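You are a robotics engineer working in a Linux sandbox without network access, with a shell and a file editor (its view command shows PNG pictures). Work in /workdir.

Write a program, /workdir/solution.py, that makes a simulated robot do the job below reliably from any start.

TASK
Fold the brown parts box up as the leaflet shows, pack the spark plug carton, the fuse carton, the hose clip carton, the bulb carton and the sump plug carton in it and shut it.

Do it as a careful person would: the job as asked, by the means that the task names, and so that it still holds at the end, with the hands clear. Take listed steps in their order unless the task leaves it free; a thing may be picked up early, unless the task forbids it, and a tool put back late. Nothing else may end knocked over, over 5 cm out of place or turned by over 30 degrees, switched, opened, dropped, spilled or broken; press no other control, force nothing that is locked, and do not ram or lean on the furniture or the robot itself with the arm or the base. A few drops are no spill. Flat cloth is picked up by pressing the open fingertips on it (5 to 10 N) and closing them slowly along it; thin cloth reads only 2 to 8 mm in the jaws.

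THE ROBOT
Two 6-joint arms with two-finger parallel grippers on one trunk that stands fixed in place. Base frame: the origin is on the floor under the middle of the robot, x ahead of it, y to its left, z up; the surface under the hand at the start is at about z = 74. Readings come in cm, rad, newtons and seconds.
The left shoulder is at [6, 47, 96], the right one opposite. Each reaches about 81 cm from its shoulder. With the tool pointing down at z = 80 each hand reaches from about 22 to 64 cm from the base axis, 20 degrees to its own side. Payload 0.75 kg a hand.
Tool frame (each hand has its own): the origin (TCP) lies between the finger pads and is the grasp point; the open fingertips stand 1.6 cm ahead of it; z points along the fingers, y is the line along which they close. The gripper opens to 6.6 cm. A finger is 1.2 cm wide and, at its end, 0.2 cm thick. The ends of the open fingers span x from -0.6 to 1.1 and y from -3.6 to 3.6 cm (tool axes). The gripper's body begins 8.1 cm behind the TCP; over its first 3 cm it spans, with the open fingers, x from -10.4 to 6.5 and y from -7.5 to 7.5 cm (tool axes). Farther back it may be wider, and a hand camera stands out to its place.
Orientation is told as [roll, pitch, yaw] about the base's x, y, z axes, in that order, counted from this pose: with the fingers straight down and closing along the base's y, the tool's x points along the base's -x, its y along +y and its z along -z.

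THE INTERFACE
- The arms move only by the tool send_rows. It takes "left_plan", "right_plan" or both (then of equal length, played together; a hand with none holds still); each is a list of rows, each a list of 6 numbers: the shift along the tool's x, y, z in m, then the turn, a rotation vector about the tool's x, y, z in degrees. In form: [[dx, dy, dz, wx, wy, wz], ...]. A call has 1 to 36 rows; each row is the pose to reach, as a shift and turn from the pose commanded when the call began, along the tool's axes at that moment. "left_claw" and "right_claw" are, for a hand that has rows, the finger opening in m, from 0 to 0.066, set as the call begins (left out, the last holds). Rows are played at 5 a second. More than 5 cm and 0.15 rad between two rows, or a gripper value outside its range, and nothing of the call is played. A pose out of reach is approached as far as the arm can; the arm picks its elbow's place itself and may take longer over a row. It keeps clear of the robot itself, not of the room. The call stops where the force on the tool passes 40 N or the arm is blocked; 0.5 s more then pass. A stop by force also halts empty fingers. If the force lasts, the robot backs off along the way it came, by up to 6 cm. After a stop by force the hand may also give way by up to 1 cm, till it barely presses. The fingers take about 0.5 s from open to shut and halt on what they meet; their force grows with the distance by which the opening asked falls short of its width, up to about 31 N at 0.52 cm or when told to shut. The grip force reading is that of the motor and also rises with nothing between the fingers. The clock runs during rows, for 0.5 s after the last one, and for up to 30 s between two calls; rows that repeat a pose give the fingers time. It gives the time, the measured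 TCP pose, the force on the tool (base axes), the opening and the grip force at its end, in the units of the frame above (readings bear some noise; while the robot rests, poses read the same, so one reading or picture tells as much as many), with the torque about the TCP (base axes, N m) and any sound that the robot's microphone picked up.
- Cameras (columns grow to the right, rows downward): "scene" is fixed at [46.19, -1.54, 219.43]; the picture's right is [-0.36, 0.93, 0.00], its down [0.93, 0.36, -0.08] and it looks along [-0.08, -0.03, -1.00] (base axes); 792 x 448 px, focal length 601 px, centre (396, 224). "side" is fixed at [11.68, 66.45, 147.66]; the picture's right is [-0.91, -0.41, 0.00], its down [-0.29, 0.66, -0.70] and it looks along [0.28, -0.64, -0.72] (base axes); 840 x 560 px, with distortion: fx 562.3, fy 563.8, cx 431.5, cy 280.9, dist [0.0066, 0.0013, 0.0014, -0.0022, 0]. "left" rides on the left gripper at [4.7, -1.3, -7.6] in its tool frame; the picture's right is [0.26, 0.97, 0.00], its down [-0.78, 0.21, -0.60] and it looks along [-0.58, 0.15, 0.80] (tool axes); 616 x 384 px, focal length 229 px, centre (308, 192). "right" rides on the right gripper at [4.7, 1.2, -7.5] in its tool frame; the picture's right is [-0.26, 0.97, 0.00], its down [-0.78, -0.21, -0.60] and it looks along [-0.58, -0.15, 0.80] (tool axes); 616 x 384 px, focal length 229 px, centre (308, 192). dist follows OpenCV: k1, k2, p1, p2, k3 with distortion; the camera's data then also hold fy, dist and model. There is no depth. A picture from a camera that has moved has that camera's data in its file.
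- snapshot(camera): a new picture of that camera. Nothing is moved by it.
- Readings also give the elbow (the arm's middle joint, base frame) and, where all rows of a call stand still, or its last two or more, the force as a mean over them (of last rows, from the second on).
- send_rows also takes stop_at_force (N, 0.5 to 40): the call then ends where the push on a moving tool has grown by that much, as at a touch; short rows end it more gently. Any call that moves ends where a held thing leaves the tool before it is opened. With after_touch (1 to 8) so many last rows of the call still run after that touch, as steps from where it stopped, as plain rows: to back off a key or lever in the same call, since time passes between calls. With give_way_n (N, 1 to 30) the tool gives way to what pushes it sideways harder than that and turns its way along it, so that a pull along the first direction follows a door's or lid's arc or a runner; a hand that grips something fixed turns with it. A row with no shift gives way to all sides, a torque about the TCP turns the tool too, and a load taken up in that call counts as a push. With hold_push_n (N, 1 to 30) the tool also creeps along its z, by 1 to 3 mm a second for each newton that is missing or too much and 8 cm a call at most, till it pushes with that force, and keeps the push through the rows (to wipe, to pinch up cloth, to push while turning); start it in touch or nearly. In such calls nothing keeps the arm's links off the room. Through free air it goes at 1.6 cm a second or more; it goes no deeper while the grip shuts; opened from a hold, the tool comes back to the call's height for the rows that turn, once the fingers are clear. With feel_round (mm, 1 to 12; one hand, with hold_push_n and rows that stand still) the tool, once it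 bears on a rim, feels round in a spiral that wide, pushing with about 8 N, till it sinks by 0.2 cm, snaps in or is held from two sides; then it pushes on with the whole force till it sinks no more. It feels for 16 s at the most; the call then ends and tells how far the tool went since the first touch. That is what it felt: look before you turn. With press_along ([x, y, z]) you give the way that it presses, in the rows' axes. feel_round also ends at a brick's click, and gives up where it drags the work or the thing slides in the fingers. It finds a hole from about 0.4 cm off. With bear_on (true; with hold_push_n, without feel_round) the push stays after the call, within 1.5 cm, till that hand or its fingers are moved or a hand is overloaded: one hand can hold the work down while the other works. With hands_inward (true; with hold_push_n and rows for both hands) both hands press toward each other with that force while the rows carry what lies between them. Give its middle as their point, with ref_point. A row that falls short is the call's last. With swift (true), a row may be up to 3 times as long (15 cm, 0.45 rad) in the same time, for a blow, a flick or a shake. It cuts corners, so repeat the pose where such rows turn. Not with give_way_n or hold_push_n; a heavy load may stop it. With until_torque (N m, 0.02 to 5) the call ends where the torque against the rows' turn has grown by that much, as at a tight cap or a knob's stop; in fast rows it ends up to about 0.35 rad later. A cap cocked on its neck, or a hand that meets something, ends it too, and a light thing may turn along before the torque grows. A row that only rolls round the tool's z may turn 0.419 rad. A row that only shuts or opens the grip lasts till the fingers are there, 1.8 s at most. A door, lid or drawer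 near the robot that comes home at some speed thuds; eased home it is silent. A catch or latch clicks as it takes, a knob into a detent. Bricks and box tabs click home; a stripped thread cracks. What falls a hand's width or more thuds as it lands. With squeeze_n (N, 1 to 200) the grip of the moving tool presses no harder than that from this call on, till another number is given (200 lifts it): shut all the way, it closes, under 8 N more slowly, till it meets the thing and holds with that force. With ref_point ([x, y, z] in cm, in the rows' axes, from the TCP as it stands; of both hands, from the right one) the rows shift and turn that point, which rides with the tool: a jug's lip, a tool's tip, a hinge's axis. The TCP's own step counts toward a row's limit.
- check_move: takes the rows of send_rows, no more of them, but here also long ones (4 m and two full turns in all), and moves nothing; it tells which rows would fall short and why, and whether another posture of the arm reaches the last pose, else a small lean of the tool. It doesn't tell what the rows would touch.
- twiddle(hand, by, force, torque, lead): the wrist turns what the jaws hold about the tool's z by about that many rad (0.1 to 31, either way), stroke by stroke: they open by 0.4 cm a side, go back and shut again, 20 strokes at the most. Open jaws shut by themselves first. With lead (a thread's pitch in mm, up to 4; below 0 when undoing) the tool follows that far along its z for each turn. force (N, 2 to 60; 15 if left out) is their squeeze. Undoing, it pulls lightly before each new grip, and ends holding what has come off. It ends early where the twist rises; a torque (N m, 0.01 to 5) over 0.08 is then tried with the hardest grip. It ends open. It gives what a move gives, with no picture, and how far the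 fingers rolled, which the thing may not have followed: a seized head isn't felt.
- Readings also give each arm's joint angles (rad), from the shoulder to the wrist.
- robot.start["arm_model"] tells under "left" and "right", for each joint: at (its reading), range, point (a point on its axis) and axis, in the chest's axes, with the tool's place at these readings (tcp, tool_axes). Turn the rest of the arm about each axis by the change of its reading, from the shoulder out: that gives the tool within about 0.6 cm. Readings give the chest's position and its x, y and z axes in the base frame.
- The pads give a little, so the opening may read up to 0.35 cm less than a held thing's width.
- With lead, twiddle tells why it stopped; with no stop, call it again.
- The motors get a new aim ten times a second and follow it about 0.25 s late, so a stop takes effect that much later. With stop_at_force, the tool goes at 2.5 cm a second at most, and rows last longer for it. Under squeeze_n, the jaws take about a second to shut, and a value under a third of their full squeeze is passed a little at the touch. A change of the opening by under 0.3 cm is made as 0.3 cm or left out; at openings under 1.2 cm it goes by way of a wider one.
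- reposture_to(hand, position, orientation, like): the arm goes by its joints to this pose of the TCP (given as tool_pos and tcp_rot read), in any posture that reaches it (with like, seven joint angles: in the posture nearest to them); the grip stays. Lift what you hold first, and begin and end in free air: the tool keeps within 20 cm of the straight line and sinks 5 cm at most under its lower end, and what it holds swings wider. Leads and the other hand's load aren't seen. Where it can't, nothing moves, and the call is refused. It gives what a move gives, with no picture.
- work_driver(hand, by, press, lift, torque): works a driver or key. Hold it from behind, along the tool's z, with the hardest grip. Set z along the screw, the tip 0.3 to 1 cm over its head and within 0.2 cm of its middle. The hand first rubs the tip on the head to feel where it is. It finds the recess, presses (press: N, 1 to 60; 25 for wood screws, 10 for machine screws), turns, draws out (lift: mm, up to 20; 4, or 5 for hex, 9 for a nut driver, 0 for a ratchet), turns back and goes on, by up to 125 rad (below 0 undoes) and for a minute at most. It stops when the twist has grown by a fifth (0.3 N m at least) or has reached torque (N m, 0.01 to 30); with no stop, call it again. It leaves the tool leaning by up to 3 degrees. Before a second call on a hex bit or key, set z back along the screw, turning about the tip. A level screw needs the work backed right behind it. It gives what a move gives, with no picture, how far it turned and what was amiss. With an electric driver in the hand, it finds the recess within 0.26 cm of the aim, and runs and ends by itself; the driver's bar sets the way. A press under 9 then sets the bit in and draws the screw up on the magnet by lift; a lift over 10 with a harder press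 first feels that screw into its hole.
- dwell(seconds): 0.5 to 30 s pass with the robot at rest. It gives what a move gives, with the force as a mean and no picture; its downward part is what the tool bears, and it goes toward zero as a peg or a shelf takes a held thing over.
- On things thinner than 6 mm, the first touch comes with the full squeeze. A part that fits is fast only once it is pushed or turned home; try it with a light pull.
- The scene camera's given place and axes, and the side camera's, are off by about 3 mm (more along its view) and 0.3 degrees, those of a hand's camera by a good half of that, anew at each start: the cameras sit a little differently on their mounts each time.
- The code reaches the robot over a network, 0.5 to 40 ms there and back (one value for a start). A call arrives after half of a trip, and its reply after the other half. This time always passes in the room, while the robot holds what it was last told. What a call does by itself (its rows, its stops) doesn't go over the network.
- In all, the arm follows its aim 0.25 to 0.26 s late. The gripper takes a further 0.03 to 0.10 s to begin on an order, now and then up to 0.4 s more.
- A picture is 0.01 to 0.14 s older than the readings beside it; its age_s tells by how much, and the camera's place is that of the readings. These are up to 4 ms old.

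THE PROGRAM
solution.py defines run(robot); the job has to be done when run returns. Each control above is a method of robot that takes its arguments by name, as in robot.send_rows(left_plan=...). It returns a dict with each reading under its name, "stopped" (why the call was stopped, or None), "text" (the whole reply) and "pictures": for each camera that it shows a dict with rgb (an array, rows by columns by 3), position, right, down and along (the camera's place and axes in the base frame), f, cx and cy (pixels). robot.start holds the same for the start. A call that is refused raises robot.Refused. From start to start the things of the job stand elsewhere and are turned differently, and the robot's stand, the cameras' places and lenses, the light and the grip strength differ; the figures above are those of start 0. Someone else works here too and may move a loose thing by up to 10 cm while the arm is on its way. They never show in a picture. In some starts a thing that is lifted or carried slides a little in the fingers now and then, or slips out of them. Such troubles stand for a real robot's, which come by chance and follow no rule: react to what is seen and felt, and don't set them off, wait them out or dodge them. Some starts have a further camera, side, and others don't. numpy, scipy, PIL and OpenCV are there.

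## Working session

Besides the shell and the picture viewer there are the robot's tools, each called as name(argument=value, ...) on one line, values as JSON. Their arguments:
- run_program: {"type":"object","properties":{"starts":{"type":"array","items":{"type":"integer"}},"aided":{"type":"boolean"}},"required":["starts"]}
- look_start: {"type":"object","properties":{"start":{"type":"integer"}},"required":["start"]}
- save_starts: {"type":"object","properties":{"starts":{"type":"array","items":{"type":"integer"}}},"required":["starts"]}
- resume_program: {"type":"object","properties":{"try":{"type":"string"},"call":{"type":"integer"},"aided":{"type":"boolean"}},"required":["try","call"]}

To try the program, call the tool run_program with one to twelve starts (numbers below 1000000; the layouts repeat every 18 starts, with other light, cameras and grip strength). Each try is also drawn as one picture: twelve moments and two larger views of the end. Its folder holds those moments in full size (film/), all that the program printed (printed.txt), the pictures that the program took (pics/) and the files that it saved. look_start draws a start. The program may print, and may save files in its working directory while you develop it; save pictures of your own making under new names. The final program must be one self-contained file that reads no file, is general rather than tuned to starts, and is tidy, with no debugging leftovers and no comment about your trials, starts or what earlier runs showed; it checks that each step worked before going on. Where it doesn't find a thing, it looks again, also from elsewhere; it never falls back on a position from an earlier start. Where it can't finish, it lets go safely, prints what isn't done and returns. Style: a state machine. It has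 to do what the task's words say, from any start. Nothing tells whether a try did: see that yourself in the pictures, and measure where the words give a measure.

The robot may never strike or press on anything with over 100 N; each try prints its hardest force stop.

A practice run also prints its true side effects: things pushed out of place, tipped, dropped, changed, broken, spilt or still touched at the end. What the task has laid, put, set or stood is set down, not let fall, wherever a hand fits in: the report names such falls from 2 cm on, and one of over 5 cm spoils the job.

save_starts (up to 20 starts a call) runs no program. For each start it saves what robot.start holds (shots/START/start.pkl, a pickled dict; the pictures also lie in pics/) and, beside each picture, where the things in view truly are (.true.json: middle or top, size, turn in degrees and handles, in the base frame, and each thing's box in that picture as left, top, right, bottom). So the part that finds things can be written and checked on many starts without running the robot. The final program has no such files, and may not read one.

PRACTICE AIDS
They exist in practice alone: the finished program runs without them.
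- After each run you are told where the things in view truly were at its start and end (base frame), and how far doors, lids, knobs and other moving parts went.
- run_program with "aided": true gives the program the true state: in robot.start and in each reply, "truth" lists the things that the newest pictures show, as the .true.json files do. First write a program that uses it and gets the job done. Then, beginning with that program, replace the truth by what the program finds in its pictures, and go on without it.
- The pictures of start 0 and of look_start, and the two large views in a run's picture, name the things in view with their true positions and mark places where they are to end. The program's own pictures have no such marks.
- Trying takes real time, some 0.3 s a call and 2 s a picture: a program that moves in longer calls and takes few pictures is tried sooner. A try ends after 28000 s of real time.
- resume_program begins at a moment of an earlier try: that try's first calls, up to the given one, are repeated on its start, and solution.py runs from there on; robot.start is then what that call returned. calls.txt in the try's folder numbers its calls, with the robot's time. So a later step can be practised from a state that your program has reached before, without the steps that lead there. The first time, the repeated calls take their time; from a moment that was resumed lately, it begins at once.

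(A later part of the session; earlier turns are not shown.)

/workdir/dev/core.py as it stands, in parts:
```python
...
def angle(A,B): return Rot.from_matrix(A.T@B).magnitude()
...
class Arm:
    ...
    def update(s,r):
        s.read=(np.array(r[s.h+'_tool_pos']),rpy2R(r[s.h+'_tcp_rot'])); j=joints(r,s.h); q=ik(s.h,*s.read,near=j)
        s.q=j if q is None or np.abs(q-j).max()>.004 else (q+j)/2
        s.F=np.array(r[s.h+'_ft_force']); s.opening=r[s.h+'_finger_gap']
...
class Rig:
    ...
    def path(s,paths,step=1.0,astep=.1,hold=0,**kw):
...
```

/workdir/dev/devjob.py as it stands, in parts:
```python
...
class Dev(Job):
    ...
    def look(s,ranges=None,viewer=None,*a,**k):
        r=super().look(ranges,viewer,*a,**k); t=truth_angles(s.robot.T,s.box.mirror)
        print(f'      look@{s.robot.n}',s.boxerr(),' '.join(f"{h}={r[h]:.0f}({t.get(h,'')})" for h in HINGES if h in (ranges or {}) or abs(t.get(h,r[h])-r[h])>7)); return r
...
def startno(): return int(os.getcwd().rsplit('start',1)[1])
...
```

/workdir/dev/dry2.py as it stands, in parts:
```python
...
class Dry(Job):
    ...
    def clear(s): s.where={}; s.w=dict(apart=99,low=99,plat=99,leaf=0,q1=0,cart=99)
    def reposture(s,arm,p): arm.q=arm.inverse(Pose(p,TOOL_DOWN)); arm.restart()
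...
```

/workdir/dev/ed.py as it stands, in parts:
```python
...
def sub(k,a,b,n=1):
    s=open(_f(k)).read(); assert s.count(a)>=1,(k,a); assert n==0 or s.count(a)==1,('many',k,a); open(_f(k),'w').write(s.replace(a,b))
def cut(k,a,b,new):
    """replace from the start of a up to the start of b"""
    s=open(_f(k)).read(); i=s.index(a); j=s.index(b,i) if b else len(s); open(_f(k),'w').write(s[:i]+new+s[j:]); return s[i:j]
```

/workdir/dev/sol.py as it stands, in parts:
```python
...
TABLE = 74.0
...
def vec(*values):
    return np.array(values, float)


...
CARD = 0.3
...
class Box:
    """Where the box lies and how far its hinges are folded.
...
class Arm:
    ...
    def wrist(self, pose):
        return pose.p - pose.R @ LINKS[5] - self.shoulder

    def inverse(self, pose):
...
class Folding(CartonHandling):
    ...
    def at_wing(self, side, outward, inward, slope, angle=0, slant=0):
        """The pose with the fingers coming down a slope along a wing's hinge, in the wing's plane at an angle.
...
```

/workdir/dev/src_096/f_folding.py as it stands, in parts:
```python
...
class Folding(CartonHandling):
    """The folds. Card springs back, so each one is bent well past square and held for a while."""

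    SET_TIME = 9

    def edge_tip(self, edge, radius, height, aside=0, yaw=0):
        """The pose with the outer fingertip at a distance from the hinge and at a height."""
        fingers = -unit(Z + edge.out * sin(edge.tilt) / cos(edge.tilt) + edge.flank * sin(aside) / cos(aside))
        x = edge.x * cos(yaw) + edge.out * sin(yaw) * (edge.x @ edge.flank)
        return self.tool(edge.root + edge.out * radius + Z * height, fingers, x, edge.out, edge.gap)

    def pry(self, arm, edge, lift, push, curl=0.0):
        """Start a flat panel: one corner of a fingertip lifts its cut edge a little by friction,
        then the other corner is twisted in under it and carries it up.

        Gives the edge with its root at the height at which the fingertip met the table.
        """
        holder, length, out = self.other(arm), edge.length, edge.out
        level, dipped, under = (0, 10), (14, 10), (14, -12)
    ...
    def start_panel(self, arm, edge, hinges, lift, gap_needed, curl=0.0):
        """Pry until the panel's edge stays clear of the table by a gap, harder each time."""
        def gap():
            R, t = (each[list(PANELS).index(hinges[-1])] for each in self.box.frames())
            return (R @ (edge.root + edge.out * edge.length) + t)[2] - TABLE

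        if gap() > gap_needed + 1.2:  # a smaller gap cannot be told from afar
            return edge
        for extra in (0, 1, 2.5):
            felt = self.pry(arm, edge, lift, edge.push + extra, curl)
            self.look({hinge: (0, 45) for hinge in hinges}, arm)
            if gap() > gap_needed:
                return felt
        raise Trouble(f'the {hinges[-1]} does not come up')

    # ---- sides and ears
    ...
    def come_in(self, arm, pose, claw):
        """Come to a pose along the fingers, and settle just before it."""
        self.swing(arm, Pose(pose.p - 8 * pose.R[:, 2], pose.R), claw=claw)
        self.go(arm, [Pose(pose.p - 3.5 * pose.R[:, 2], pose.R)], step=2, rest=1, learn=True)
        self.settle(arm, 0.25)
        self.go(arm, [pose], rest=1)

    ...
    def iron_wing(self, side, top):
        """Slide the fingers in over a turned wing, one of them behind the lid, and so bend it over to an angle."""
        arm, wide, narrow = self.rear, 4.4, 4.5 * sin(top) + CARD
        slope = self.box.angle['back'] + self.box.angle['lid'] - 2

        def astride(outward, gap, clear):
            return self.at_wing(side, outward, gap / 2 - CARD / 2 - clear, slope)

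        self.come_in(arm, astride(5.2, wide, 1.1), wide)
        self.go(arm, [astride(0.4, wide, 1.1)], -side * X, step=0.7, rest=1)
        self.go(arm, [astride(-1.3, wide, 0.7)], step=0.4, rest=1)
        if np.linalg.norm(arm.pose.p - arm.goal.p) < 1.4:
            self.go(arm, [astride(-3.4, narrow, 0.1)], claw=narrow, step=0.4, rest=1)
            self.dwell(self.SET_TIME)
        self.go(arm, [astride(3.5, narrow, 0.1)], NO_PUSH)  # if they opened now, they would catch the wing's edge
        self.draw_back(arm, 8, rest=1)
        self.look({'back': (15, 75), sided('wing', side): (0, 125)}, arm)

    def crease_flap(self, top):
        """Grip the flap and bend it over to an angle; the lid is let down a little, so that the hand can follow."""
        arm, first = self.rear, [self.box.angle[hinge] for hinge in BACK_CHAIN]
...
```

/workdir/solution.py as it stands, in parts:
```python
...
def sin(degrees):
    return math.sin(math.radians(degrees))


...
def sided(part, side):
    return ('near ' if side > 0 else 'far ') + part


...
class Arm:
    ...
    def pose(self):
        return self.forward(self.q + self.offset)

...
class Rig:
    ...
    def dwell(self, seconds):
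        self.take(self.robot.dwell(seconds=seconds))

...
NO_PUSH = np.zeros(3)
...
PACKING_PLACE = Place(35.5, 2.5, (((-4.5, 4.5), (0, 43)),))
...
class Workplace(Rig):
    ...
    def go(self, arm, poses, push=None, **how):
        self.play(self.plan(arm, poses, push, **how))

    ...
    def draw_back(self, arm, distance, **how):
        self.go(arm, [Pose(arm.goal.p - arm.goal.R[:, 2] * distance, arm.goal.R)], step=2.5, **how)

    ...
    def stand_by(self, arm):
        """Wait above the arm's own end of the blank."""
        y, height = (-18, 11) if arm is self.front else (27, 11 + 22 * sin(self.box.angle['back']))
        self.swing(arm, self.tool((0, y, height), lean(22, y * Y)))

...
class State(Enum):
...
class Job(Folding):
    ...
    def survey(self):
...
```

View /workdir/dev/v.png

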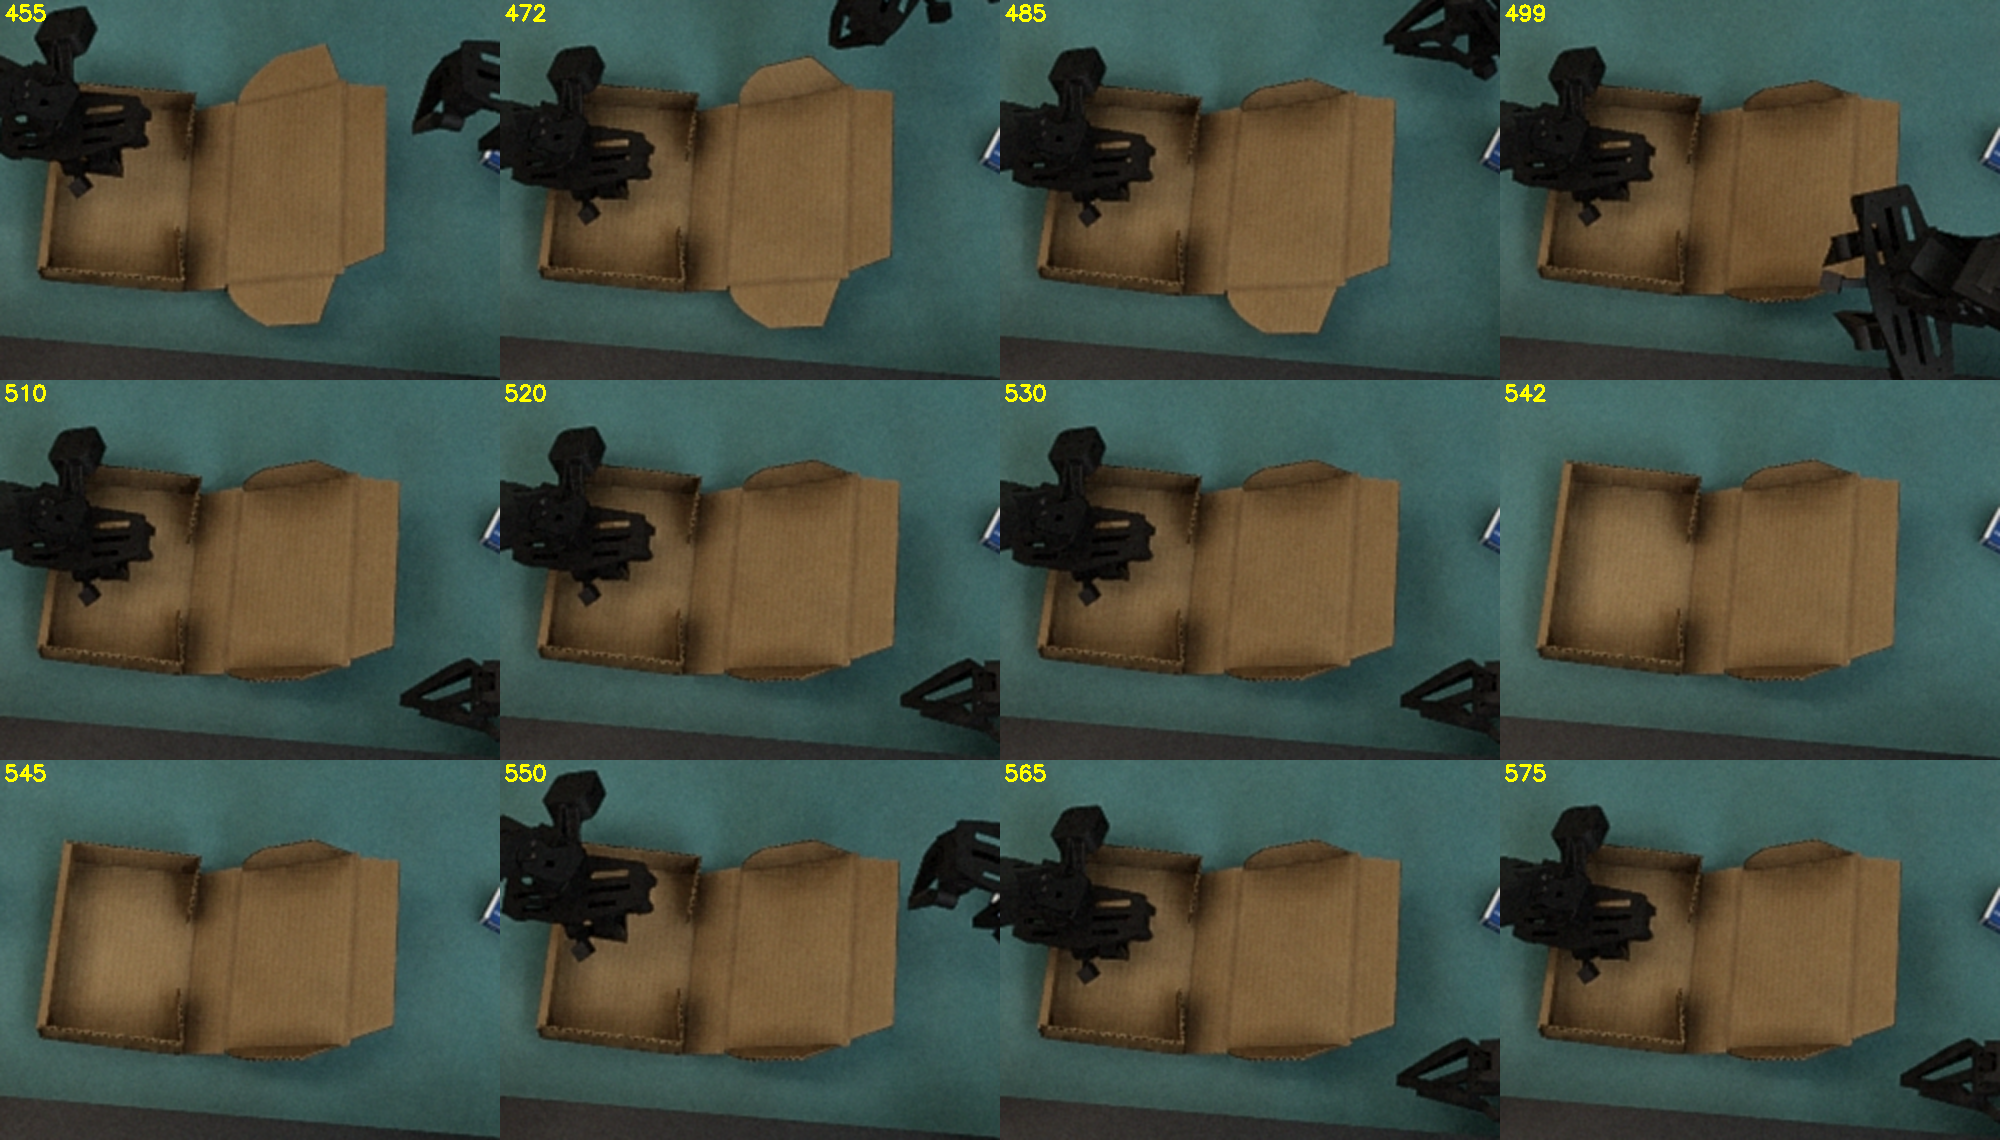

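```bash
cd /workdir/dev; cat t_wings2.py; cat stub.py; ls ../runs | grep -E '^(08[0-9]|09[0-9])_' | tr '\n' ' '; grep -h "iron_wing" ../runs/0[78]*/trace.txt 2>/dev/null | wc -l
```

```text
from dry2 import *
import itertools
n=int(sys.argv[1])
for (back,lid),(dx,dy,dyaw) in itertools.product(((24,0),(30,3),(36,6),(43,12),(52,14)),((0,0,0),(.9,1,2.7),(-.9,-1,-2.7),(.9,-1,-2.7),(-.9,1,2.7))):
    g=Dry(n); g.stack=['wings']
    for a in g.arms: g.reposture(a,vec(20,66*a.side,104))
    g.find_blank(); g.box=g.placed(PACKING_PLACE); g.box.centre=g.box.centre+vec(dx,dy,0); g.box.yaw+=math.radians(dyaw)
    g.box.angle.update(back=back,lid=lid,flap=10)
    g.bring_box_to=lambda *a:None
    def look(ranges=None,viewer=None):
        for h in ranges or {}:
            if 'wing' in h: g.box.angle[h]=62 if ranges[h][1]==120 else 94
            if h=='flap': g.box.angle[h]=70
        return g.box.angle
    g.look=look
    log=[]; play=g.play
    def spy(*plans,**o):
        g.clear(); play(*plans,**o)
        p=plans[0]; Q=np.array(p.rows)
        who=[f.name for f in traceback.extract_stack() if 'sol.py' in f.filename and f.name not in('go','swing','overbend','wings')]
        log.append((Q[:,4].min(),Q[:,4].max(),g.w['apart'],g.w['low'],'/'.join(who)))
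    g.play=spy
    try: Job.wings(g)
    except Trouble as t: print('  ',t)
    a=min(log,key=lambda l:l[0]); b=max(log,key=lambda l:l[1]); c=min(log,key=lambda l:l[2]); d=min(log,key=lambda l:l[3])
    print(back,lid,dx,dy,f'q5min {a[0]:.2f} {a[4]} | max {b[1]:.2f} {b[4]} | apart {c[2]:.1f} {c[4]} | low {d[3]:.1f} {d[4]}')
import sys; sys.path.insert(0,'/workdir/dev')
from devjob import *
@practice
def run(g):
    g.survey()
    play=g.play
    def spy(*plans,**o):
        a=plans[0].arm
        try: play(*plans,**o)
        finally:
            tip=a.pose.p+a.pose.R@FINGERTIP; w=a.forward(a.wanted+a.offset)
            if a.push.any(): print('   n',g.robot.n,'tip',tip,'off',tip-w.p-w.R@FINGERTIP,'F',a.force,'tilt %.0f'%math.degrees(math.acos(-a.goal.R[2,2])))
    g.play=spy
    for k in ((3,1,2) if startno()%18==4 else (0,0,2)): g.slide(g.cartons[k])
    g.stow_all()
083_start38 084_start38 085_start38 086_start67 086_start68 086_start69 086_start70 086_start71 086_start72 086_start73 086_start74 086_start75 086_start76 086_start77 086_start78 087_start60 087_start67 087_start73 087_start79 087_start80 087_start81 087_start82 087_start83 087_start84 087_start85 087_start86 087_start87 088_start211 088_start229 088_start247 088_start67 089_start211 089_start229 089_start247 089_start265 089_start283 089_start67 090_start211 090_start229 090_start247 090_start265 090_start67 091_start211 091_start229 091_start247 091_start265 091_start283 091_start67 092_start67 093_start103 093_start88 093_start89 093_start90 093_start91 093_start92 093_start93 093_start94 093_start95 093_start96 093_start97 093_start98 094_start220 094_start256 094_start274 094_start94 095_start211 095_start220 095_start229 095_start247 095_start256 095_start274 096_start100 096_start101 096_start102 096_start104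 096_start105 096_start106 096_start107 096_start108 096_start109 096_start112 096_start121 096_start99 81
```

```bash
cd /workdir/dev; for f in $(grep -l iron_wing ../runs/0[678]*/trace.txt | tail -14); do echo $f; grep iron_wing $f | grep -v come_in | awk '{$2="";$3="";print}' | cut -c1-170; done | tail -130
```

```text
../runs/083_start38/trace.txt
444   r rows 11 goal [-15.14 23.9 18.15] off [-0.11 0.12 -0.32] F [-3.52 -0.92 -0.4 ] push [0. 0. 0.] gap 4.03 || [ 0.01 -0.14] -0 38.7 ? ? ? 63.4
447   r rows 4 goal [-15.14 21.45 14.37] off [ 0.18 -0.11 -0.23] F [-0.89 0.62 0.6 ] push [0. 0. 0.] gap 4.03 || [ 0.01 -0.14] -0 38.7 ? ? ? 63.4
450   r rows 2 goal [-15.14 21.45 14.37] off [ 0.11 0.1 -0.17] F [-0.91 -0.28 -1.3 ] push [0. 0. 0.] gap 4.03 || [ 0.01 -0.14] -0 38.7 ? ? ? 63.4
453   r rows 5 goal [-15.14 19.55 11.44] off [-0.03 0.06 -0.11] F [3.64 1.81 0.8 ] push [0. 0. 0.] gap 4.03 || [ 0.01 -0.04] -0 38.7 ? ? ? 63.4
456   r rows 8 goal [-10.34 19.55 11.44] off [-0.45 0.27 -0.03] F [-7.02 -0.73 -1.5 ] push [1. 0. 0.] gap 4.03 || [ 0.11 -0.04] -0 36.6 ? ? ? 91.1
459   r rows 12 goal [-6.54 19.37 11.55] off [-1.39 1.38 0.36] F [-9.99 4.64 2.3 ] push [3. 0. 0.] gap 2.46 || [0.72 0.34] -6 39.7 ? ? ? 95.2
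465   r rows 7 goal [-13.44 19.29 11.6 ] off [-0.02 0.2 -0.12] F [ 3.42 0.72 -0.2 ] push [0. 0. 0.] gap 4.24 || [0.82 0.34] -7 42.9 ? ? ? 63.4
468   r rows 5 goal [-13.44 23.65 18.31] off [-0.25 0.35 -0.01] F [-2.01 -0.45 -1.1 ] push [0. 0. 0.] gap 4.24 || [0.82 0.34] -7 42.9 ? ? ? 63.4
474   r rows 2 goal [-15.14 23.14 19.04] off [-0.06 -0.07 -0.26] F [-2.67 -1.39 -0.2 ] push [0. 0. 0.] gap 4.24 || [-0.07 0.03] 0 42.9 ? ? ? 63.4
477   r rows 4 goal [-15.14 20.69 15.27] off [ 0.23 -0.03 -0.61] F [1.63 1.68 0.6 ] push [0. 0. 0.] gap 4.24 || [-0.07 0.03] 0 42.9 ? ? ? 63.4
480   r rows 2 goal [-15.14 20.69 15.27] off [-0.17 0.05 0.04] F [ 0.15 -0.49 -0.9 ] push [0. 0. 0.] gap 4.24 || [-0.07 0.03] 0 42.9 ? ? ? 63.4
483   r rows 5 goal [-15.14 18.78 12.33] off [-0.11 0.08 0.06] F [1.98 1.22 0.7 ] push [0. 0. 0.] gap 4.24 || [-0.07 0.03] 0 42.9 ? ? ? 63.4
486   r rows 8 goal [-10.34 18.78 12.33] off [-0.55 0.3 0.17] F [-6.98 -2.45 -1.7 ] push [1. 0. 0.] gap 4.25 || [0.03 0.04] -1 40.8 ? ? ? 90.0
489   r rows 12 goal [-6.54 19.07 12.15] off [-1.82 1.17 0.6 ] F [-11.79 3.08 0.8 ] push [ 3. -0. 0.] gap 1.36 || [0.49 0.39] -7 42.6 ? ? ? 93.9
495   r rows 7 goal [-13.44 18.53 12.5 ] off [-0.06 0.19 0.04] F [1.66 1.38 0.5 ] push [0. 0. 0.] gap 4.17 || [0.49 0.39] -7 42.1 ? ? ? 63.4
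498   r rows 5 goal [-13.44 22.88 19.21] off [-0.11 0.21 -0.03] F [-0.54 -0.56 -1.5 ] push [0. 0. 0.] gap 4.17 || [0.4 0.38] -7 42.2 ? ? ? 63.4
504   r rows 1 goal [-15.14 23.27 18.9 ] off [-0.2 -0.03 -0.23] F [-2.71 -0.71 -0.6 ] push [0. 0. 0.] gap 4.17 || [-0.1 -0.04] -0 42.2 ? ? ? 63.4
507   r rows 4 goal [-15.14 20.81 15.13] off [ 0.13 0.04 -0.36] F [1.69 1.61 0.7 ] push [0. 0. 0.] gap 4.17 || [-0.1 -0.04] -0 42.3 ? ? ? 63.4
510   r rows 2 goal [-15.14 20.81 15.13] off [-0.11 0. -0.02] F [ 0.5 0.52 -1.5 ] push [0. 0. 0.] gap 4.17 || [-0.1 -0.04] -0 42.3 ? ? ? 63.4
513   r rows 5 goal [-15.14 18.91 12.19] off [-0.1 -0.19 -0.04] F [2.39 1.66 0.6 ] push [0. 0. 0.] gap 4.17 || [-0.1 -0.04] -0 42.3 ? ? ? 63.4
516   r rows 8 goal [-10.34 18.91 12.19] off [-0.91 0.01 0.17] F [-9.27 -2.99 -2.2 ] push [ 1. -0. 0.] gap 4.17 || [-0.1 -0.04] -0 41.6 ? ? ? 89.3
519   r rows 12 goal [-6.54 19.23 11.98] off [-4.02 1.09 0.88] F [-30.6 -6.13 -5.1 ] push [3. 0. 0.] gap 1.23 || [-0.09 0.38] -2 43.3 ? ? ? 85.4
525   r rows 7 goal [-13.44 18.66 12.36] off [-0.18 0.17 -0.15] F [ 2.79 1.75 -0.1 ] push [0. 0. 0.] gap 4.25 || [-0.46 0.19] -2 43.0 ? ? ? 63.4
528   r rows 5 goal [-13.44 23.01 19.06] off [-0.08 0.12 -0.06] F [-1.94 -1.87 -0.5 ] push [0. 0. 0.] gap 4.25 || [-0.46 0.19] -2 43.1 ? ? ? 63.4
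../runs/084_start38/trace.txt
441   r rows 12 goal [-15.14 26.28 16.36] off [-0.03 0.17 -0.34] F [-2. 0.03 -0.6 ] push [0. 0. 0.] gap 4.42 || [-0.04 -0.04] 0 39.6 ? ? ? 63.5
444   r rows 4 goal [-15.14 22.69 13.65] off [ 0.11 -0.12 -0.32] F [1.9 0.17 0.2 ] push [0. 0. 0.] gap 4.42 || [-0.04 -0.04] 0 39.6 ? ? ? 63.5
447   r rows 2 goal [-15.14 22.69 13.65] off [0.01 0.04 0.02] F [-0.31 -0.69 -1. ] push [0. 0. 0.] gap 4.42 || [-0.04 -0.04] 0 39.6 ? ? ? 63.5
450   r rows 5 goal [-15.14 19.9 11.54] off [ 0. 0.12 -0.1 ] F [ 3.22 1.35 -0.2 ] push [0. 0. 0.] gap 4.42 || [-0.04 -0.04] 0 39.6 ? ? ? 63.5
453   r rows 8 goal [-10.34 19.9 11.54] off [-0.05 0.07 -0.1 ] F [-5.33 -1.71 -2.1 ] push [1. 0. 0.] gap 4.42 || [-0.04 -0.04] 0 37.8 ? ? ? 100.2
456   r rows 6 goal [-8.64 19.65 11.85] off [-0.37 0.23 -0.07] F [-5.72 -1.1 -1.9 ] push [1. 0. 0.] gap 4.42 || [-0.04 -0.04] 0 39.4 -0.6 2.6 ? 119.8
459   r rows 7 goal [-6.54 19.89 11.55] off [-0.49 0.29 0.02] F [-5.82 -1.4 -1.7 ] push [1. 0. 0.] gap 2.3 || [ 0.06 -0.04] 0 38.8 -1.4 2.5 ? 150.2
465   r rows 7 goal [-13.44 19.71 11.78] off [-0.05 0.28 0.01] F [ 3.21 0.85 -0.3 ] push [0. 0. 0.] gap 4.39 || [ 0.06 -0.04] -1 37.9 ? ? ? 71.6
468   r rows 5 goal [-13.44 26.09 16.6 ] off [-0.07 0.33 -0.03] F [-3.01 -0.45 -1. ] push [0. 0. 0.] gap 4.39 || [ 0.06 -0.04] -1 37.9 ? ? ? 72.1
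474   r rows 1 goal [-15.14 26.92 15.59] off [-0.01 0.2 -0.4 ] F [3.1 0.47 0.5 ] push [0. 0. 0.] gap 4.39 || [ 0.01 -0.06] 0 37.9 ? ? ? ?
477   r rows 4 goal [-15.14 23.21 13.04] off [ 0. -0.05 -0.4 ] F [3.3 0.47 0.6 ] push [0. 0. 0.] gap 4.39 || [ 0.01 -0.06] 0 37.9 ? ? ? 72.1
480   r rows 2 goal [-15.14 23.21 13.04] off [-0.15 -0.03 0.27] F [-1.7 0.02 -1.3 ] push [0. 0. 0.] gap 4.39 || [ 0.01 -0.06] 0 37.9 ? ? ? 72.1
483   r rows 2 goal [-15.14 23.21 13.04] off [ 0.09 0.07 -0.05] F [-0.2 -0.1 1.3] push [0. 0. 0.] gap 4.39 || [ 0.01 -0.06] 0 37.9 ? ? ? 72.1
486   r rows 5 goal [-15.14 20.33 11.06] off [ 0.28 -0.02 -0.19] F [3.01 0.87 0.8 ] push [0. 0. 0.] gap 4.39 || [ 0.01 -0.06] 0 37.9 ? ? ? 72.1
489   r rows 8 goal [-10.34 20.33 11.06] off [ 0.26 0.01 -0.34] F [-4.2 -0.26 -2.1 ] push [ 1. -0. 0.] gap 4.39 || [ 0.01 -0.06] 0 37.2 ? ? ? 107.4
492   r rows 6 goal [-8.64 20.09 11.38] off [-0.03 0.08 -0.21] F [-4.61 -1.05 -3.1 ] push [ 1. -0. 0.] gap 4.39 || [ 0.01 -0.06] -1 38.9 -1.3 2.4 ? 127.3
495   r rows 7 goal [-6.54 20.65 10.62] off [-1.1 -0.08 0.22] F [ 1.51 0.78 -0.8 ] push [ 1. -0. 0.] gap 1.27 || [ 0.01 -0.06] 0 38.2 -1.6 2.4 ? 162.1
498   l rows 2 goal [-0.18 -0.57 1.81] off [-0.1 0.06 0.07] F [ 1.1 0.39 24.3 ] push [ 0. 0. -22.] gap 0.0 || [ 0.01 -0.06] 0 38.0 -1.6 2.4 ? 163.9
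498   r rows 2 goal [-6.54 20.65 10.62] off [-0.86 -0.06 0.15] F [-5.81 -1.04 -1.9 ] push [ 1. -0. 0.] gap 1.27 || [ 0.01 -0.06] 0 38.0 -1.6 2.4 ? 163.9
501   r rows 3 goal [-6.54 20.65 10.62] off [-0.13 0.15 -0.08] F [-4.31 -0.86 -2.3 ] push [ 1. -0. 0.] gap 1.25 || [ 0.01 -0.06] 0 37.1 -1.6 2.4 ? 166.6
507   r rows 7 goal [-13.44 20.15 11.3 ] off [ 0.04 0.27 -0.07] F [ 2.81 0.77 -0.4 ] push [0. 0. 0.] gap 4.45 || [ 0.01 -0.06] -1 35.3 ? ? ? 78.4
510   r rows 5 goal [-13.44 26.74 15.83] off [ 0.05 0.18 -0.08] F [-3.1 -0.37 -1.8 ] push [0. 0. 0.] gap 4.45 || [ 0.01 -0.06] -1 35.3 ? ? ? ?
516   r rows 1 goal [-15.14 27.63 14.65] off [-0.14 0.04 -0.06] F [ 2.39 -0.92 0.4 ] push [0. 0. 0.] gap 4.45 || [ 0. -0.09] -0 35.3 ? ? ? ?
519   r rows 4 goal [-15.14 23.8 12.28] off [ 0.04 -0.22 -0.09] F [2.41 1.18 1. ] push [0. 0. 0.] gap 4.45 || [ 0. -0.09] -0 35.3 ? ? ? 80.5
522   r rows 5 goal [-15.14 20.83 10.44] off [ 0.12 0.08 -0.19] F [ 2.7 -0.12 0.9 ] push [0. 0. 0.] gap 4.45 || [ 0. -0.09] -0 35.3 ? ? ? 80.5
525   r rows 8 goal [-10.34 20.83 10.44] off [ 0.08 0.04 -0.11] F [-2.51 -0.98 -2.4 ] push [ 1. -0. 0.] gap 4.45 || [ 0. -0.09] -0 35.0 ? ? ? 104.5
528   r rows 6 goal [-8.64 20.6 10.77] off [ 0.07 0.05 -0.02] F [-3.8 0.43 -1.2 ] push [ 1. -0. 0.] gap 4.45 || [ 0. -0.09] -0 35.8 -1.6 2.3 ? 126.2
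531   r rows 7 goal [-6.54 21.15 9.96] off [-0.23 0.05 0.11] F [-4.3 -0.36 -0.8 ] push [ 1. -0. 0.] gap 1.14 || [ 0. -0.09] -0 34.8 -1.9 2.3 ? 167.4
537   r rows 7 goal [-13.44 20.66 10.69] off [ 0.02 0.27 -0.05] F [3.2 0.17 1.3 ] push [0. 0. 0.] gap 4.36 || [ 0. -0.09] -0 33.0 ? ? ? 77.4
540   r rows 5 goal [-13.44 27.46 14.9 ] off [-0.01 0.01 -0.11] F [-2.61 -0.88 -1.7 ] push [0. 0. 0.] gap 4.36 || [ 0. -0.09] -0 33.0 ? ? ? ?
../runs/085_start38/trace.txt
441   r rows 12 goal [-15.14 26.33 16.3 ] off [-0.14 0.2 -0.27] F [-1.7 0.03 -0.4 ] push [0. 0. 0.] gap 4.42 || [ 0.03 -0.11] 0 39.5 ? ? ? 63.6
444   r rows 4 goal [-15.14 22.73 13.6 ] off [ 0.12 -0.1 -0.29] F [2.2 0.16 0.2 ] push [0. 0. 0.] gap 4.42 || [ 0.03 -0.11] 0 39.5 ? ? ? 63.6
447   r rows 2 goal [-15.14 22.73 13.6 ] off [ 0.05 0.02 -0.04] F [-0.41 -0.69 -1.1 ] push [0. 0. 0.] gap 4.42 || [ 0.03 -0.11] 0 39.5 ? ? ? 63.6
450   r rows 5 goal [-15.14 19.94 11.5 ] off [-0.04 0.1 -0.17] F [ 3.52 1.34 -0.2 ] push [0. 0. 0.] gap 4.42 || [ 0.03 -0.11] 0 39.5 ? ? ? 63.6
453   r rows 8 goal [-10.34 19.94 11.5 ] off [-0.18 0.08 -0.02] F [-5.23 -1.61 -2.1 ] push [ 1. -0. 0.] gap 4.42 || [ 0.03 -0.11] 0 37.6 ? ? ? 98.2
456   r rows 6 goal [-8.64 19.68 11.81] off [-0.39 0.24 -0.1 ] F [-5.72 -1.21 -1.9 ] push [ 1. -0. 0.] gap 4.42 || [ 0.03 -0.01] 0 39.2 -0.7 2.6 ? 118.9
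459   r rows 7 goal [-6.54 19.93 11.51] off [-0.32 0.15 -0. ] F [-4. 0.07 -0.9 ] push [ 1. -0. 0.] gap 2.24 || [ 0.03 -0.01] 0 39.1 -1.4 2.4 ? 151.9
465   r rows 7 goal [-13.44 19.93 11.51] off [-0.09 0.11 0.08] F [2.82 0.95 0.3 ] push [0. 0. 0.] gap 2.25 || [ 0.03 -0.01] 0 39.2 ? ? ? 88.8
468   r rows 5 goal [-13.44 26.33 16.31] off [-0.15 0.28 -0.03] F [-3.1 0.15 -0.9 ] push [0. 0. 0.] gap 2.25 || [ 0.03 -0.01] 0 39.2 ? ? ? 88.8
508   r rows 14 goal [14.64 26.75 15.8 ] off [ 0.04 -0.08 -0.22] F [-1. 0.31 1.1 ] push [0. 0. 0.] gap 4.45 || [-0.03 -0.08] 0 37.8 ? ? 62.9 ?
511   r rows 4 goal [14.64 23.09 13.18] off [-0.02 -0.03 -0.29] F [1.42 1.68 0.9 ] push [0. 0. 0.] gap 4.45 || [-0.03 -0.08] 0 37.8 ? ? 62.9 ?
514   r rows 2 goal [14.64 23.09 13.18] off [-0.02 -0.08 -0.02] F [ 0.1 0.1 -2.2] push [0. 0. 0.] gap 4.45 || [-0.03 -0.08] 0 37.8 ? ? 62.9 ?
517   r rows 5 goal [14.64 20.24 11.15] off [0.04 0.03 0.05] F [0.72 1.69 1. ] push [0. 0. 0.] gap 4.45 || [-0.03 -0.08] 0 37.8 ? ? 62.9 ?
520   r rows 8 goal [ 9.84 20.24 11.15] off [0.04 0.16 0.01] F [4.62 1.65 2.2 ] push [-1. -0. 0.] gap 4.45 || [-0.03 -0.08] 0 36.0 ? ? 100.3 ?
523   r rows 6 goal [ 8.14 20. 11.46] off [ 0.33 0.01 -0.06] F [5.02 1.34 1.7 ] push [-1. -0. 0.] gap 4.45 || [-0.03 -0.08] 0 38.4 1.0 2.3 124.9 ?
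526   r rows 7 goal [ 6.04 20.24 11.15] off [ 0.46 0.09 -0.17] F [5. 0.34 1. ] push [-1. -0. 0.] gap 2.26 || [-0.03 -0.08] 0 37.0 -1.3 2.2 151.1 ?
532   r rows 7 goal [12.94 20.24 11.15] off [-0.02 0.02 -0.13] F [-1.9 -0.38 -1.8 ] push [0. 0. 0.] gap 2.52 || [-0.03 -0.08] 0 36.9 ? ? 90.2 ?
535   r rows 5 goal [12.94 26.74 15.81] off [ 0.1 0.19 -0.17] F [-1.72 -1.68 -1.6 ] push [0. 0. 0.] gap 2.52 || [-0.03 -0.08] 0 36.9 ? ? 90.2 ?
541   r rows 1 goal [14.64 27.21 15.22] off [ 0.04 0.07 -0.19] F [ 0.6 -0.01 0.2 ] push [0. 0. 0.] gap 4.42 || [ 0.03 -0.03] 0 36.9 ? ? 90.2 ?
544   r rows 4 goal [14.64 23.47 12.71] off [ 0.01 -0.02 -0.31] F [1.61 0.77 0.7 ] push [0. 0. 0.] gap 4.42 || [ 0.03 -0.03] 0 36.9 ? ? 90.2 ?
547   r rows 2 goal [14.64 23.47 12.71] off [-0.06 -0.01 0.02] F [-1.11 -0.78 -1.6 ] push [0. 0. 0.] gap 4.42 || [ 0.03 -0.03] 0 36.9 ? ? 90.2 ?
550   r rows 5 goal [14.64 20.57 10.75] off [-0.07 0.09 0.05] F [1.22 1.38 0.7 ] push [0. 0. 0.] gap 4.42 || [ 0.03 -0.03] 0 36.9 ? ? 90.2 ?
553   r rows 8 goal [ 9.84 20.57 10.75] off [-0.17 0.1 0.02] F [3.94 2.74 2.4 ] push [-1. 0. 0.] gap 4.42 || [ 0.03 -0.03] 0 36.9 ? ? 107.9 ?
556   r rows 6 goal [ 8.14 20.33 11.08] off [ 0.24 0.06 -0.11] F [3.93 1.84 0.4 ] push [-1. 0. 0.] gap 4.42 || [ 0.03 -0.03] 0 39.7 -0.5 2.2 133.1 ?
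559   r rows 7 goal [ 6.04 20.89 10.31] off [ 0.19 0.02 -0.16] F [3.91 0.34 0.7 ] push [-1. 0. 0.] gap 1.14 || [ 0.03 -0.03] 0 35.8 -2.2 2.2 167.0 ?
565   r rows 7 goal [12.94 20.89 10.31] off [ 0.05 -0.05 -0.1 ] F [-2.02 -1.47 -2.2 ] push [0. 0. 0.] gap 1.17 || [ 0.03 -0.03] 0 35.3 ? ? 99.5 ?
568   r rows 5 goal [12.94 27.53 14.78] off [-0.04 0.04 -0.21] F [-1.52 -1.18 -1.1 ] push [0. 0. 0.] gap 1.17 || [ 0.03 -0.03] 0 35.3 ? ? 99.4 ?
```

```bash
cd /workdir/dev; cat > t_112.py <<'E'
from dry2 import *
import json
g=Dry(4)
for a in g.arms: g.reposture(a,vec(20,66*a.side,104))
g.box=Box(vec(35.2,1.1,74.0),math.radians(178)); g.box.centre[2]=TABLE
g.box.angle.update(back=38.9,lid=6,flap=10)
arm=g.rear; print(arm.name)
for side in (-1,1):
  for lid in (3,10):
    g.box.angle['lid']=lid
    slope=g.box.angle['back']+lid-2
    for o,gap,c in ((5.2,4.4,1.1),(0.4,4.4,1.1),(-1.3,4.4,.7),(-3.4,2,.1)):
        P=g.at_wing(side,o,gap/2-CARD/2-c,slope); q=arm.inverse(P)
        print(side,lid,o,P.p,q,'wrist',arm.wrist(P)+arm.shoulder)
E
python t_112.py; cat ../runs/096_start112/pics/509_right.json; echo;  cat ../runs/096_start112/pics/000_right.json
```

```text
right
-1 3 5.2 [ 49.6 -19.   85.9] [ 0.3  0.6  1.7  1.1  0.9 -0.4] wrist [ 49.1 -34.3  98.7]
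-1 3 0.4 [ 44.9 -18.8  85.9] [ 0.3  0.5  1.9  1.2  0.9 -0.5] wrist [ 44.3 -34.1  98.7]
-1 3 -1.3 [ 43.2 -18.5  86.2] [ 0.3  0.4  1.9  1.2  0.8 -0.5] wrist [ 42.6 -33.8  99. ]
-1 3 -3.4 [ 41.  -18.8  85.7] [ 0.4  0.4  2.   1.3  0.8 -0.6] wrist [ 40.5 -34.1  98.5]
-1 10 5.2 [ 49.7 -17.9  86.8] [ 0.3  0.6  1.6  0.9  0.9 -0.2] wrist [ 49.2 -31.5 101.4]
-1 10 0.4 [ 44.9 -17.7  86.8] [ 0.4  0.4  1.8  1.   0.8 -0.3] wrist [ 44.4 -31.4 101.4]
-1 10 -1.3 [ 43.2 -17.4  87.1] [ 0.4  0.4  1.9  1.   0.8 -0.3] wrist [ 42.7 -31.  101.6]
-1 10 -3.4 [ 41.1 -17.7  86.7] [ 0.4  0.4  2.   1.1  0.8 -0.3] wrist [ 40.6 -31.4 101.2]
1 3 5.2 [ 19.9 -17.9  85.9] [ 0.8  0.   2.7  2.   0.6 -1.1] wrist [ 19.4 -33.2  98.7]
1 3 0.4 [ 24.7 -18.1  85.9] [ 0.6  0.1  2.6  1.8  0.7 -0.9] wrist [ 24.1 -33.4  98.7]
1 3 -1.3 [ 26.4 -17.9  86.2] [ 0.6  0.1  2.5  1.7  0.7 -0.9] wrist [ 25.9 -33.2  99. ]
1 3 -3.4 [ 28.5 -18.4  85.7] [ 0.5  0.2  2.5  1.6  0.7 -0.9] wrist [ 27.9 -33.7  98.5]
1 10 5.2 [ 19.9 -16.9  86.8] [ 0.9 -0.   2.6  1.7  0.4 -0.6] wrist [ 19.4 -30.5 101.4]
1 10 0.4 [ 24.7 -17.   86.8] [ 0.7  0.   2.5  1.5  0.5 -0.6] wrist [ 24.2 -30.7 101.4]
1 10 -1.3 [ 26.4 -16.8  87.1] [ 0.7  0.1  2.4  1.4  0.5 -0.5] wrist [ 26.  -30.4 101.6]
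1 10 -3.4 [ 28.5 -17.3  86.7] [ 0.6  0.1  2.4  1.4  0.6 -0.5] wrist [ 28.  -30.9 101.2]
{"position": [15.25, -31.56, 96.25], "right": [0.209, 0.6332, 0.7453], "down": [0.8118, -0.5372, 0.2287], "along": [0.5452, 0.5572, -0.6263], "f": 228.9, "cx": 308.0, "cy": 192.0, "age_s": 0.045}
{"position": [27.54, -13.47, 111.87], "right": [0.254, 0.967, -0.0194], "down": [0.7825, -0.1938, 0.5917], "along": [0.5684, -0.1655, -0.8059], "f": 228.9, "cx": 308.0, "cy": 192.0, "age_s": 0.02}
```

```bash
cd /workdir/dev; python - <<'E'
from ed import *
sub('f','''    SET_TIME = 9

''','''    SET_TIME = 9

    def __init__(self, robot):
        super().__init__(robot)
        self.pried = set()  # panels that need no prying when they are next taken
        self.snags = Counter()  # how often the fingers have caught on the lid, by side

''')
sub('f','''        if gap() > gap_needed + 1.2:  # a smaller gap cannot be told from afar
            return edge
''','''        if hinges[-1] in self.pried and gap() > gap_needed + 1.2:  # from afar, a flat panel can look lifted
            self.pried.remove(hinges[-1])
            return edge
''')
sub('f','''            if gap() > gap_needed:
                return felt
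''','''            if gap() > gap_needed:
                self.pried.add(hinges[-1])
                return felt
''')
cut('f','''        """Slide the fingers in over a turned wing, one of them''','''        self.go(arm, [astride(3.5, narrow, 0.1)], NO_PUSH)''','''        """Slide the fingers in over a turned wing, one of them behind the lid, and so bend it over to an angle.

        If they have caught on the way before, they come in at another height.
        """
        arm, wide, middle, narrow = self.rear, 5.4, 4.4, 4.5 * sin(top) + CARD
        slope, lower = self.box.angle['back'] + self.box.angle['lid'] - 2, (0, 0.7, 1.4, -0.7)[self.snags[side] % 4]

        def astride(outward, gap, clear):
            return self.at_wing(side, outward, gap / 2 - CARD / 2 - clear - lower, slope)

        self.come_in(arm, astride(5.2, wide, 2.1), wide)
        self.go(arm, [astride(0.4, wide, 2.1)], -side * X, step=0.7, rest=1)
        self.go(arm, [astride(-1.3, middle, 0.7)], claw=middle, step=0.4, rest=1)
        if np.linalg.norm(arm.pose.p - arm.goal.p) < 1.4:
            self.go(arm, [astride(-3.4, narrow, 0.1)], claw=narrow, step=0.4, rest=1)
            self.dwell(self.SET_TIME)
        else:
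            self.snags[side] += 1
''')
E
python build.py; grep -n "__init__" ../src/e_cartons.py; sed -n '/def iron_wing/,/def crease_flap/p' ../src/f_folding.py
cat > stub.py <<'E'
import sys; sys.path.insert(0,'/workdir/dev')
from devjob import *
def old_iron(self, side, top):
    arm, wide, narrow = self.rear, 4.4, 4.5 * sin(top) + CARD
    slope = self.box.angle['back'] + self.box.angle['lid'] - 2
    def astride(outward, gap, clear):
        return self.at_wing(side, outward, gap / 2 - CARD / 2 - clear, slope)
    self.stack.append('iron_wing_old')
    self.come_in(arm, astride(5.2, wide, 1.1), wide)
    self.go(arm, [astride(0.4, wide, 1.1)], -side * X, step=0.7, rest=1)
    self.go(arm, [astride(-1.3, wide, 0.7)], step=0.4, rest=1)
    print('old iron off', np.linalg.norm(arm.pose.p - arm.goal.p))
    self.go(arm, [astride(3.5, narrow, 0.1)], NO_PUSH)
    self.draw_back(arm, 8, rest=1)
    self.stack.pop()
    self.look({'back': (15, 75), sided('wing', side): (0, 125)}, arm)
def stop(): raise SystemError('enough')
@practice
def run(g):
    n=startno()
    if n==107:
        g.front_ears=stop; g.run(); return
    if n==125:
        sp=g.start_panel
        def twice(*a,**k):
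            sp(*a,**k); g.pried.clear(); g.stand_by(a[0]); return sp(*a,**k)
        g.start_panel=twice; g.front_ears=stop; g.run(); return
    if n in (112,130): sol.PACKING_PLACE=sol.PACKING_PLACE._replace(x=35.2,y=1.1)
    g.survey()
    iron=g.iron_wing; done=[]
    def both(side,top):
        print('   believed',{h:round(g.box.angle[h],1) for h in ('back','lid','flap')})
        g.robot.watch=['back','lid',sided('wing',side)]; g.robot.cams=['scene']
        if n==112 and side==1 and not done: done.append(1); old_iron(g,side,top)
        iron(side,top); g.robot.watch=None
    g.iron_wing=both
    g.crease_flap=lambda top: stop()
    g.run(State.BACK_WALL)
E
cp stub.py ../solution.py
```

```text
    def iron_wing(self, side, top):
        """Slide the fingers in over a turned wing, one of them behind the lid, and so bend it over to an angle.

        If they have caught on the way before, they come in at another height.
        """
        arm, wide, middle, narrow = self.rear, 5.4, 4.4, 4.5 * sin(top) + CARD
        slope, lower = self.box.angle['back'] + self.box.angle['lid'] - 2, (0, 0.7, 1.4, -0.7)[self.snags[side] % 4]

        def astride(outward, gap, clear):
            return self.at_wing(side, outward, gap / 2 - CARD / 2 - clear - lower, slope)

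        self.come_in(arm, astride(5.2, wide, 2.1), wide)
        self.go(arm, [astride(0.4, wide, 2.1)], -side * X, step=0.7, rest=1)
        self.go(arm, [astride(-1.3, middle, 0.7)], claw=middle, step=0.4, rest=1)
        if np.linalg.norm(arm.pose.p - arm.goal.p) < 1.4:
            self.go(arm, [astride(-3.4, narrow, 0.1)], claw=narrow, step=0.4, rest=1)
            self.dwell(self.SET_TIME)
        else:
            self.snags[side] += 1
        self.go(arm, [astride(3.5, narrow, 0.1)], NO_PUSH)  # if they opened now, they would catch the wing's edge
        self.draw_back(arm, 8, rest=1)
        self.look({'back': (15, 75), sided('wing', side): (0, 125)}, arm)

    def crease_flap(self, top):
```

```bash
cd /workdir/dev; sed -i 's/n==125/n==215/; s/(112,130)/(112,220)/' stub.py; cp stub.py ../solution.py
```

```text
(no output)
```

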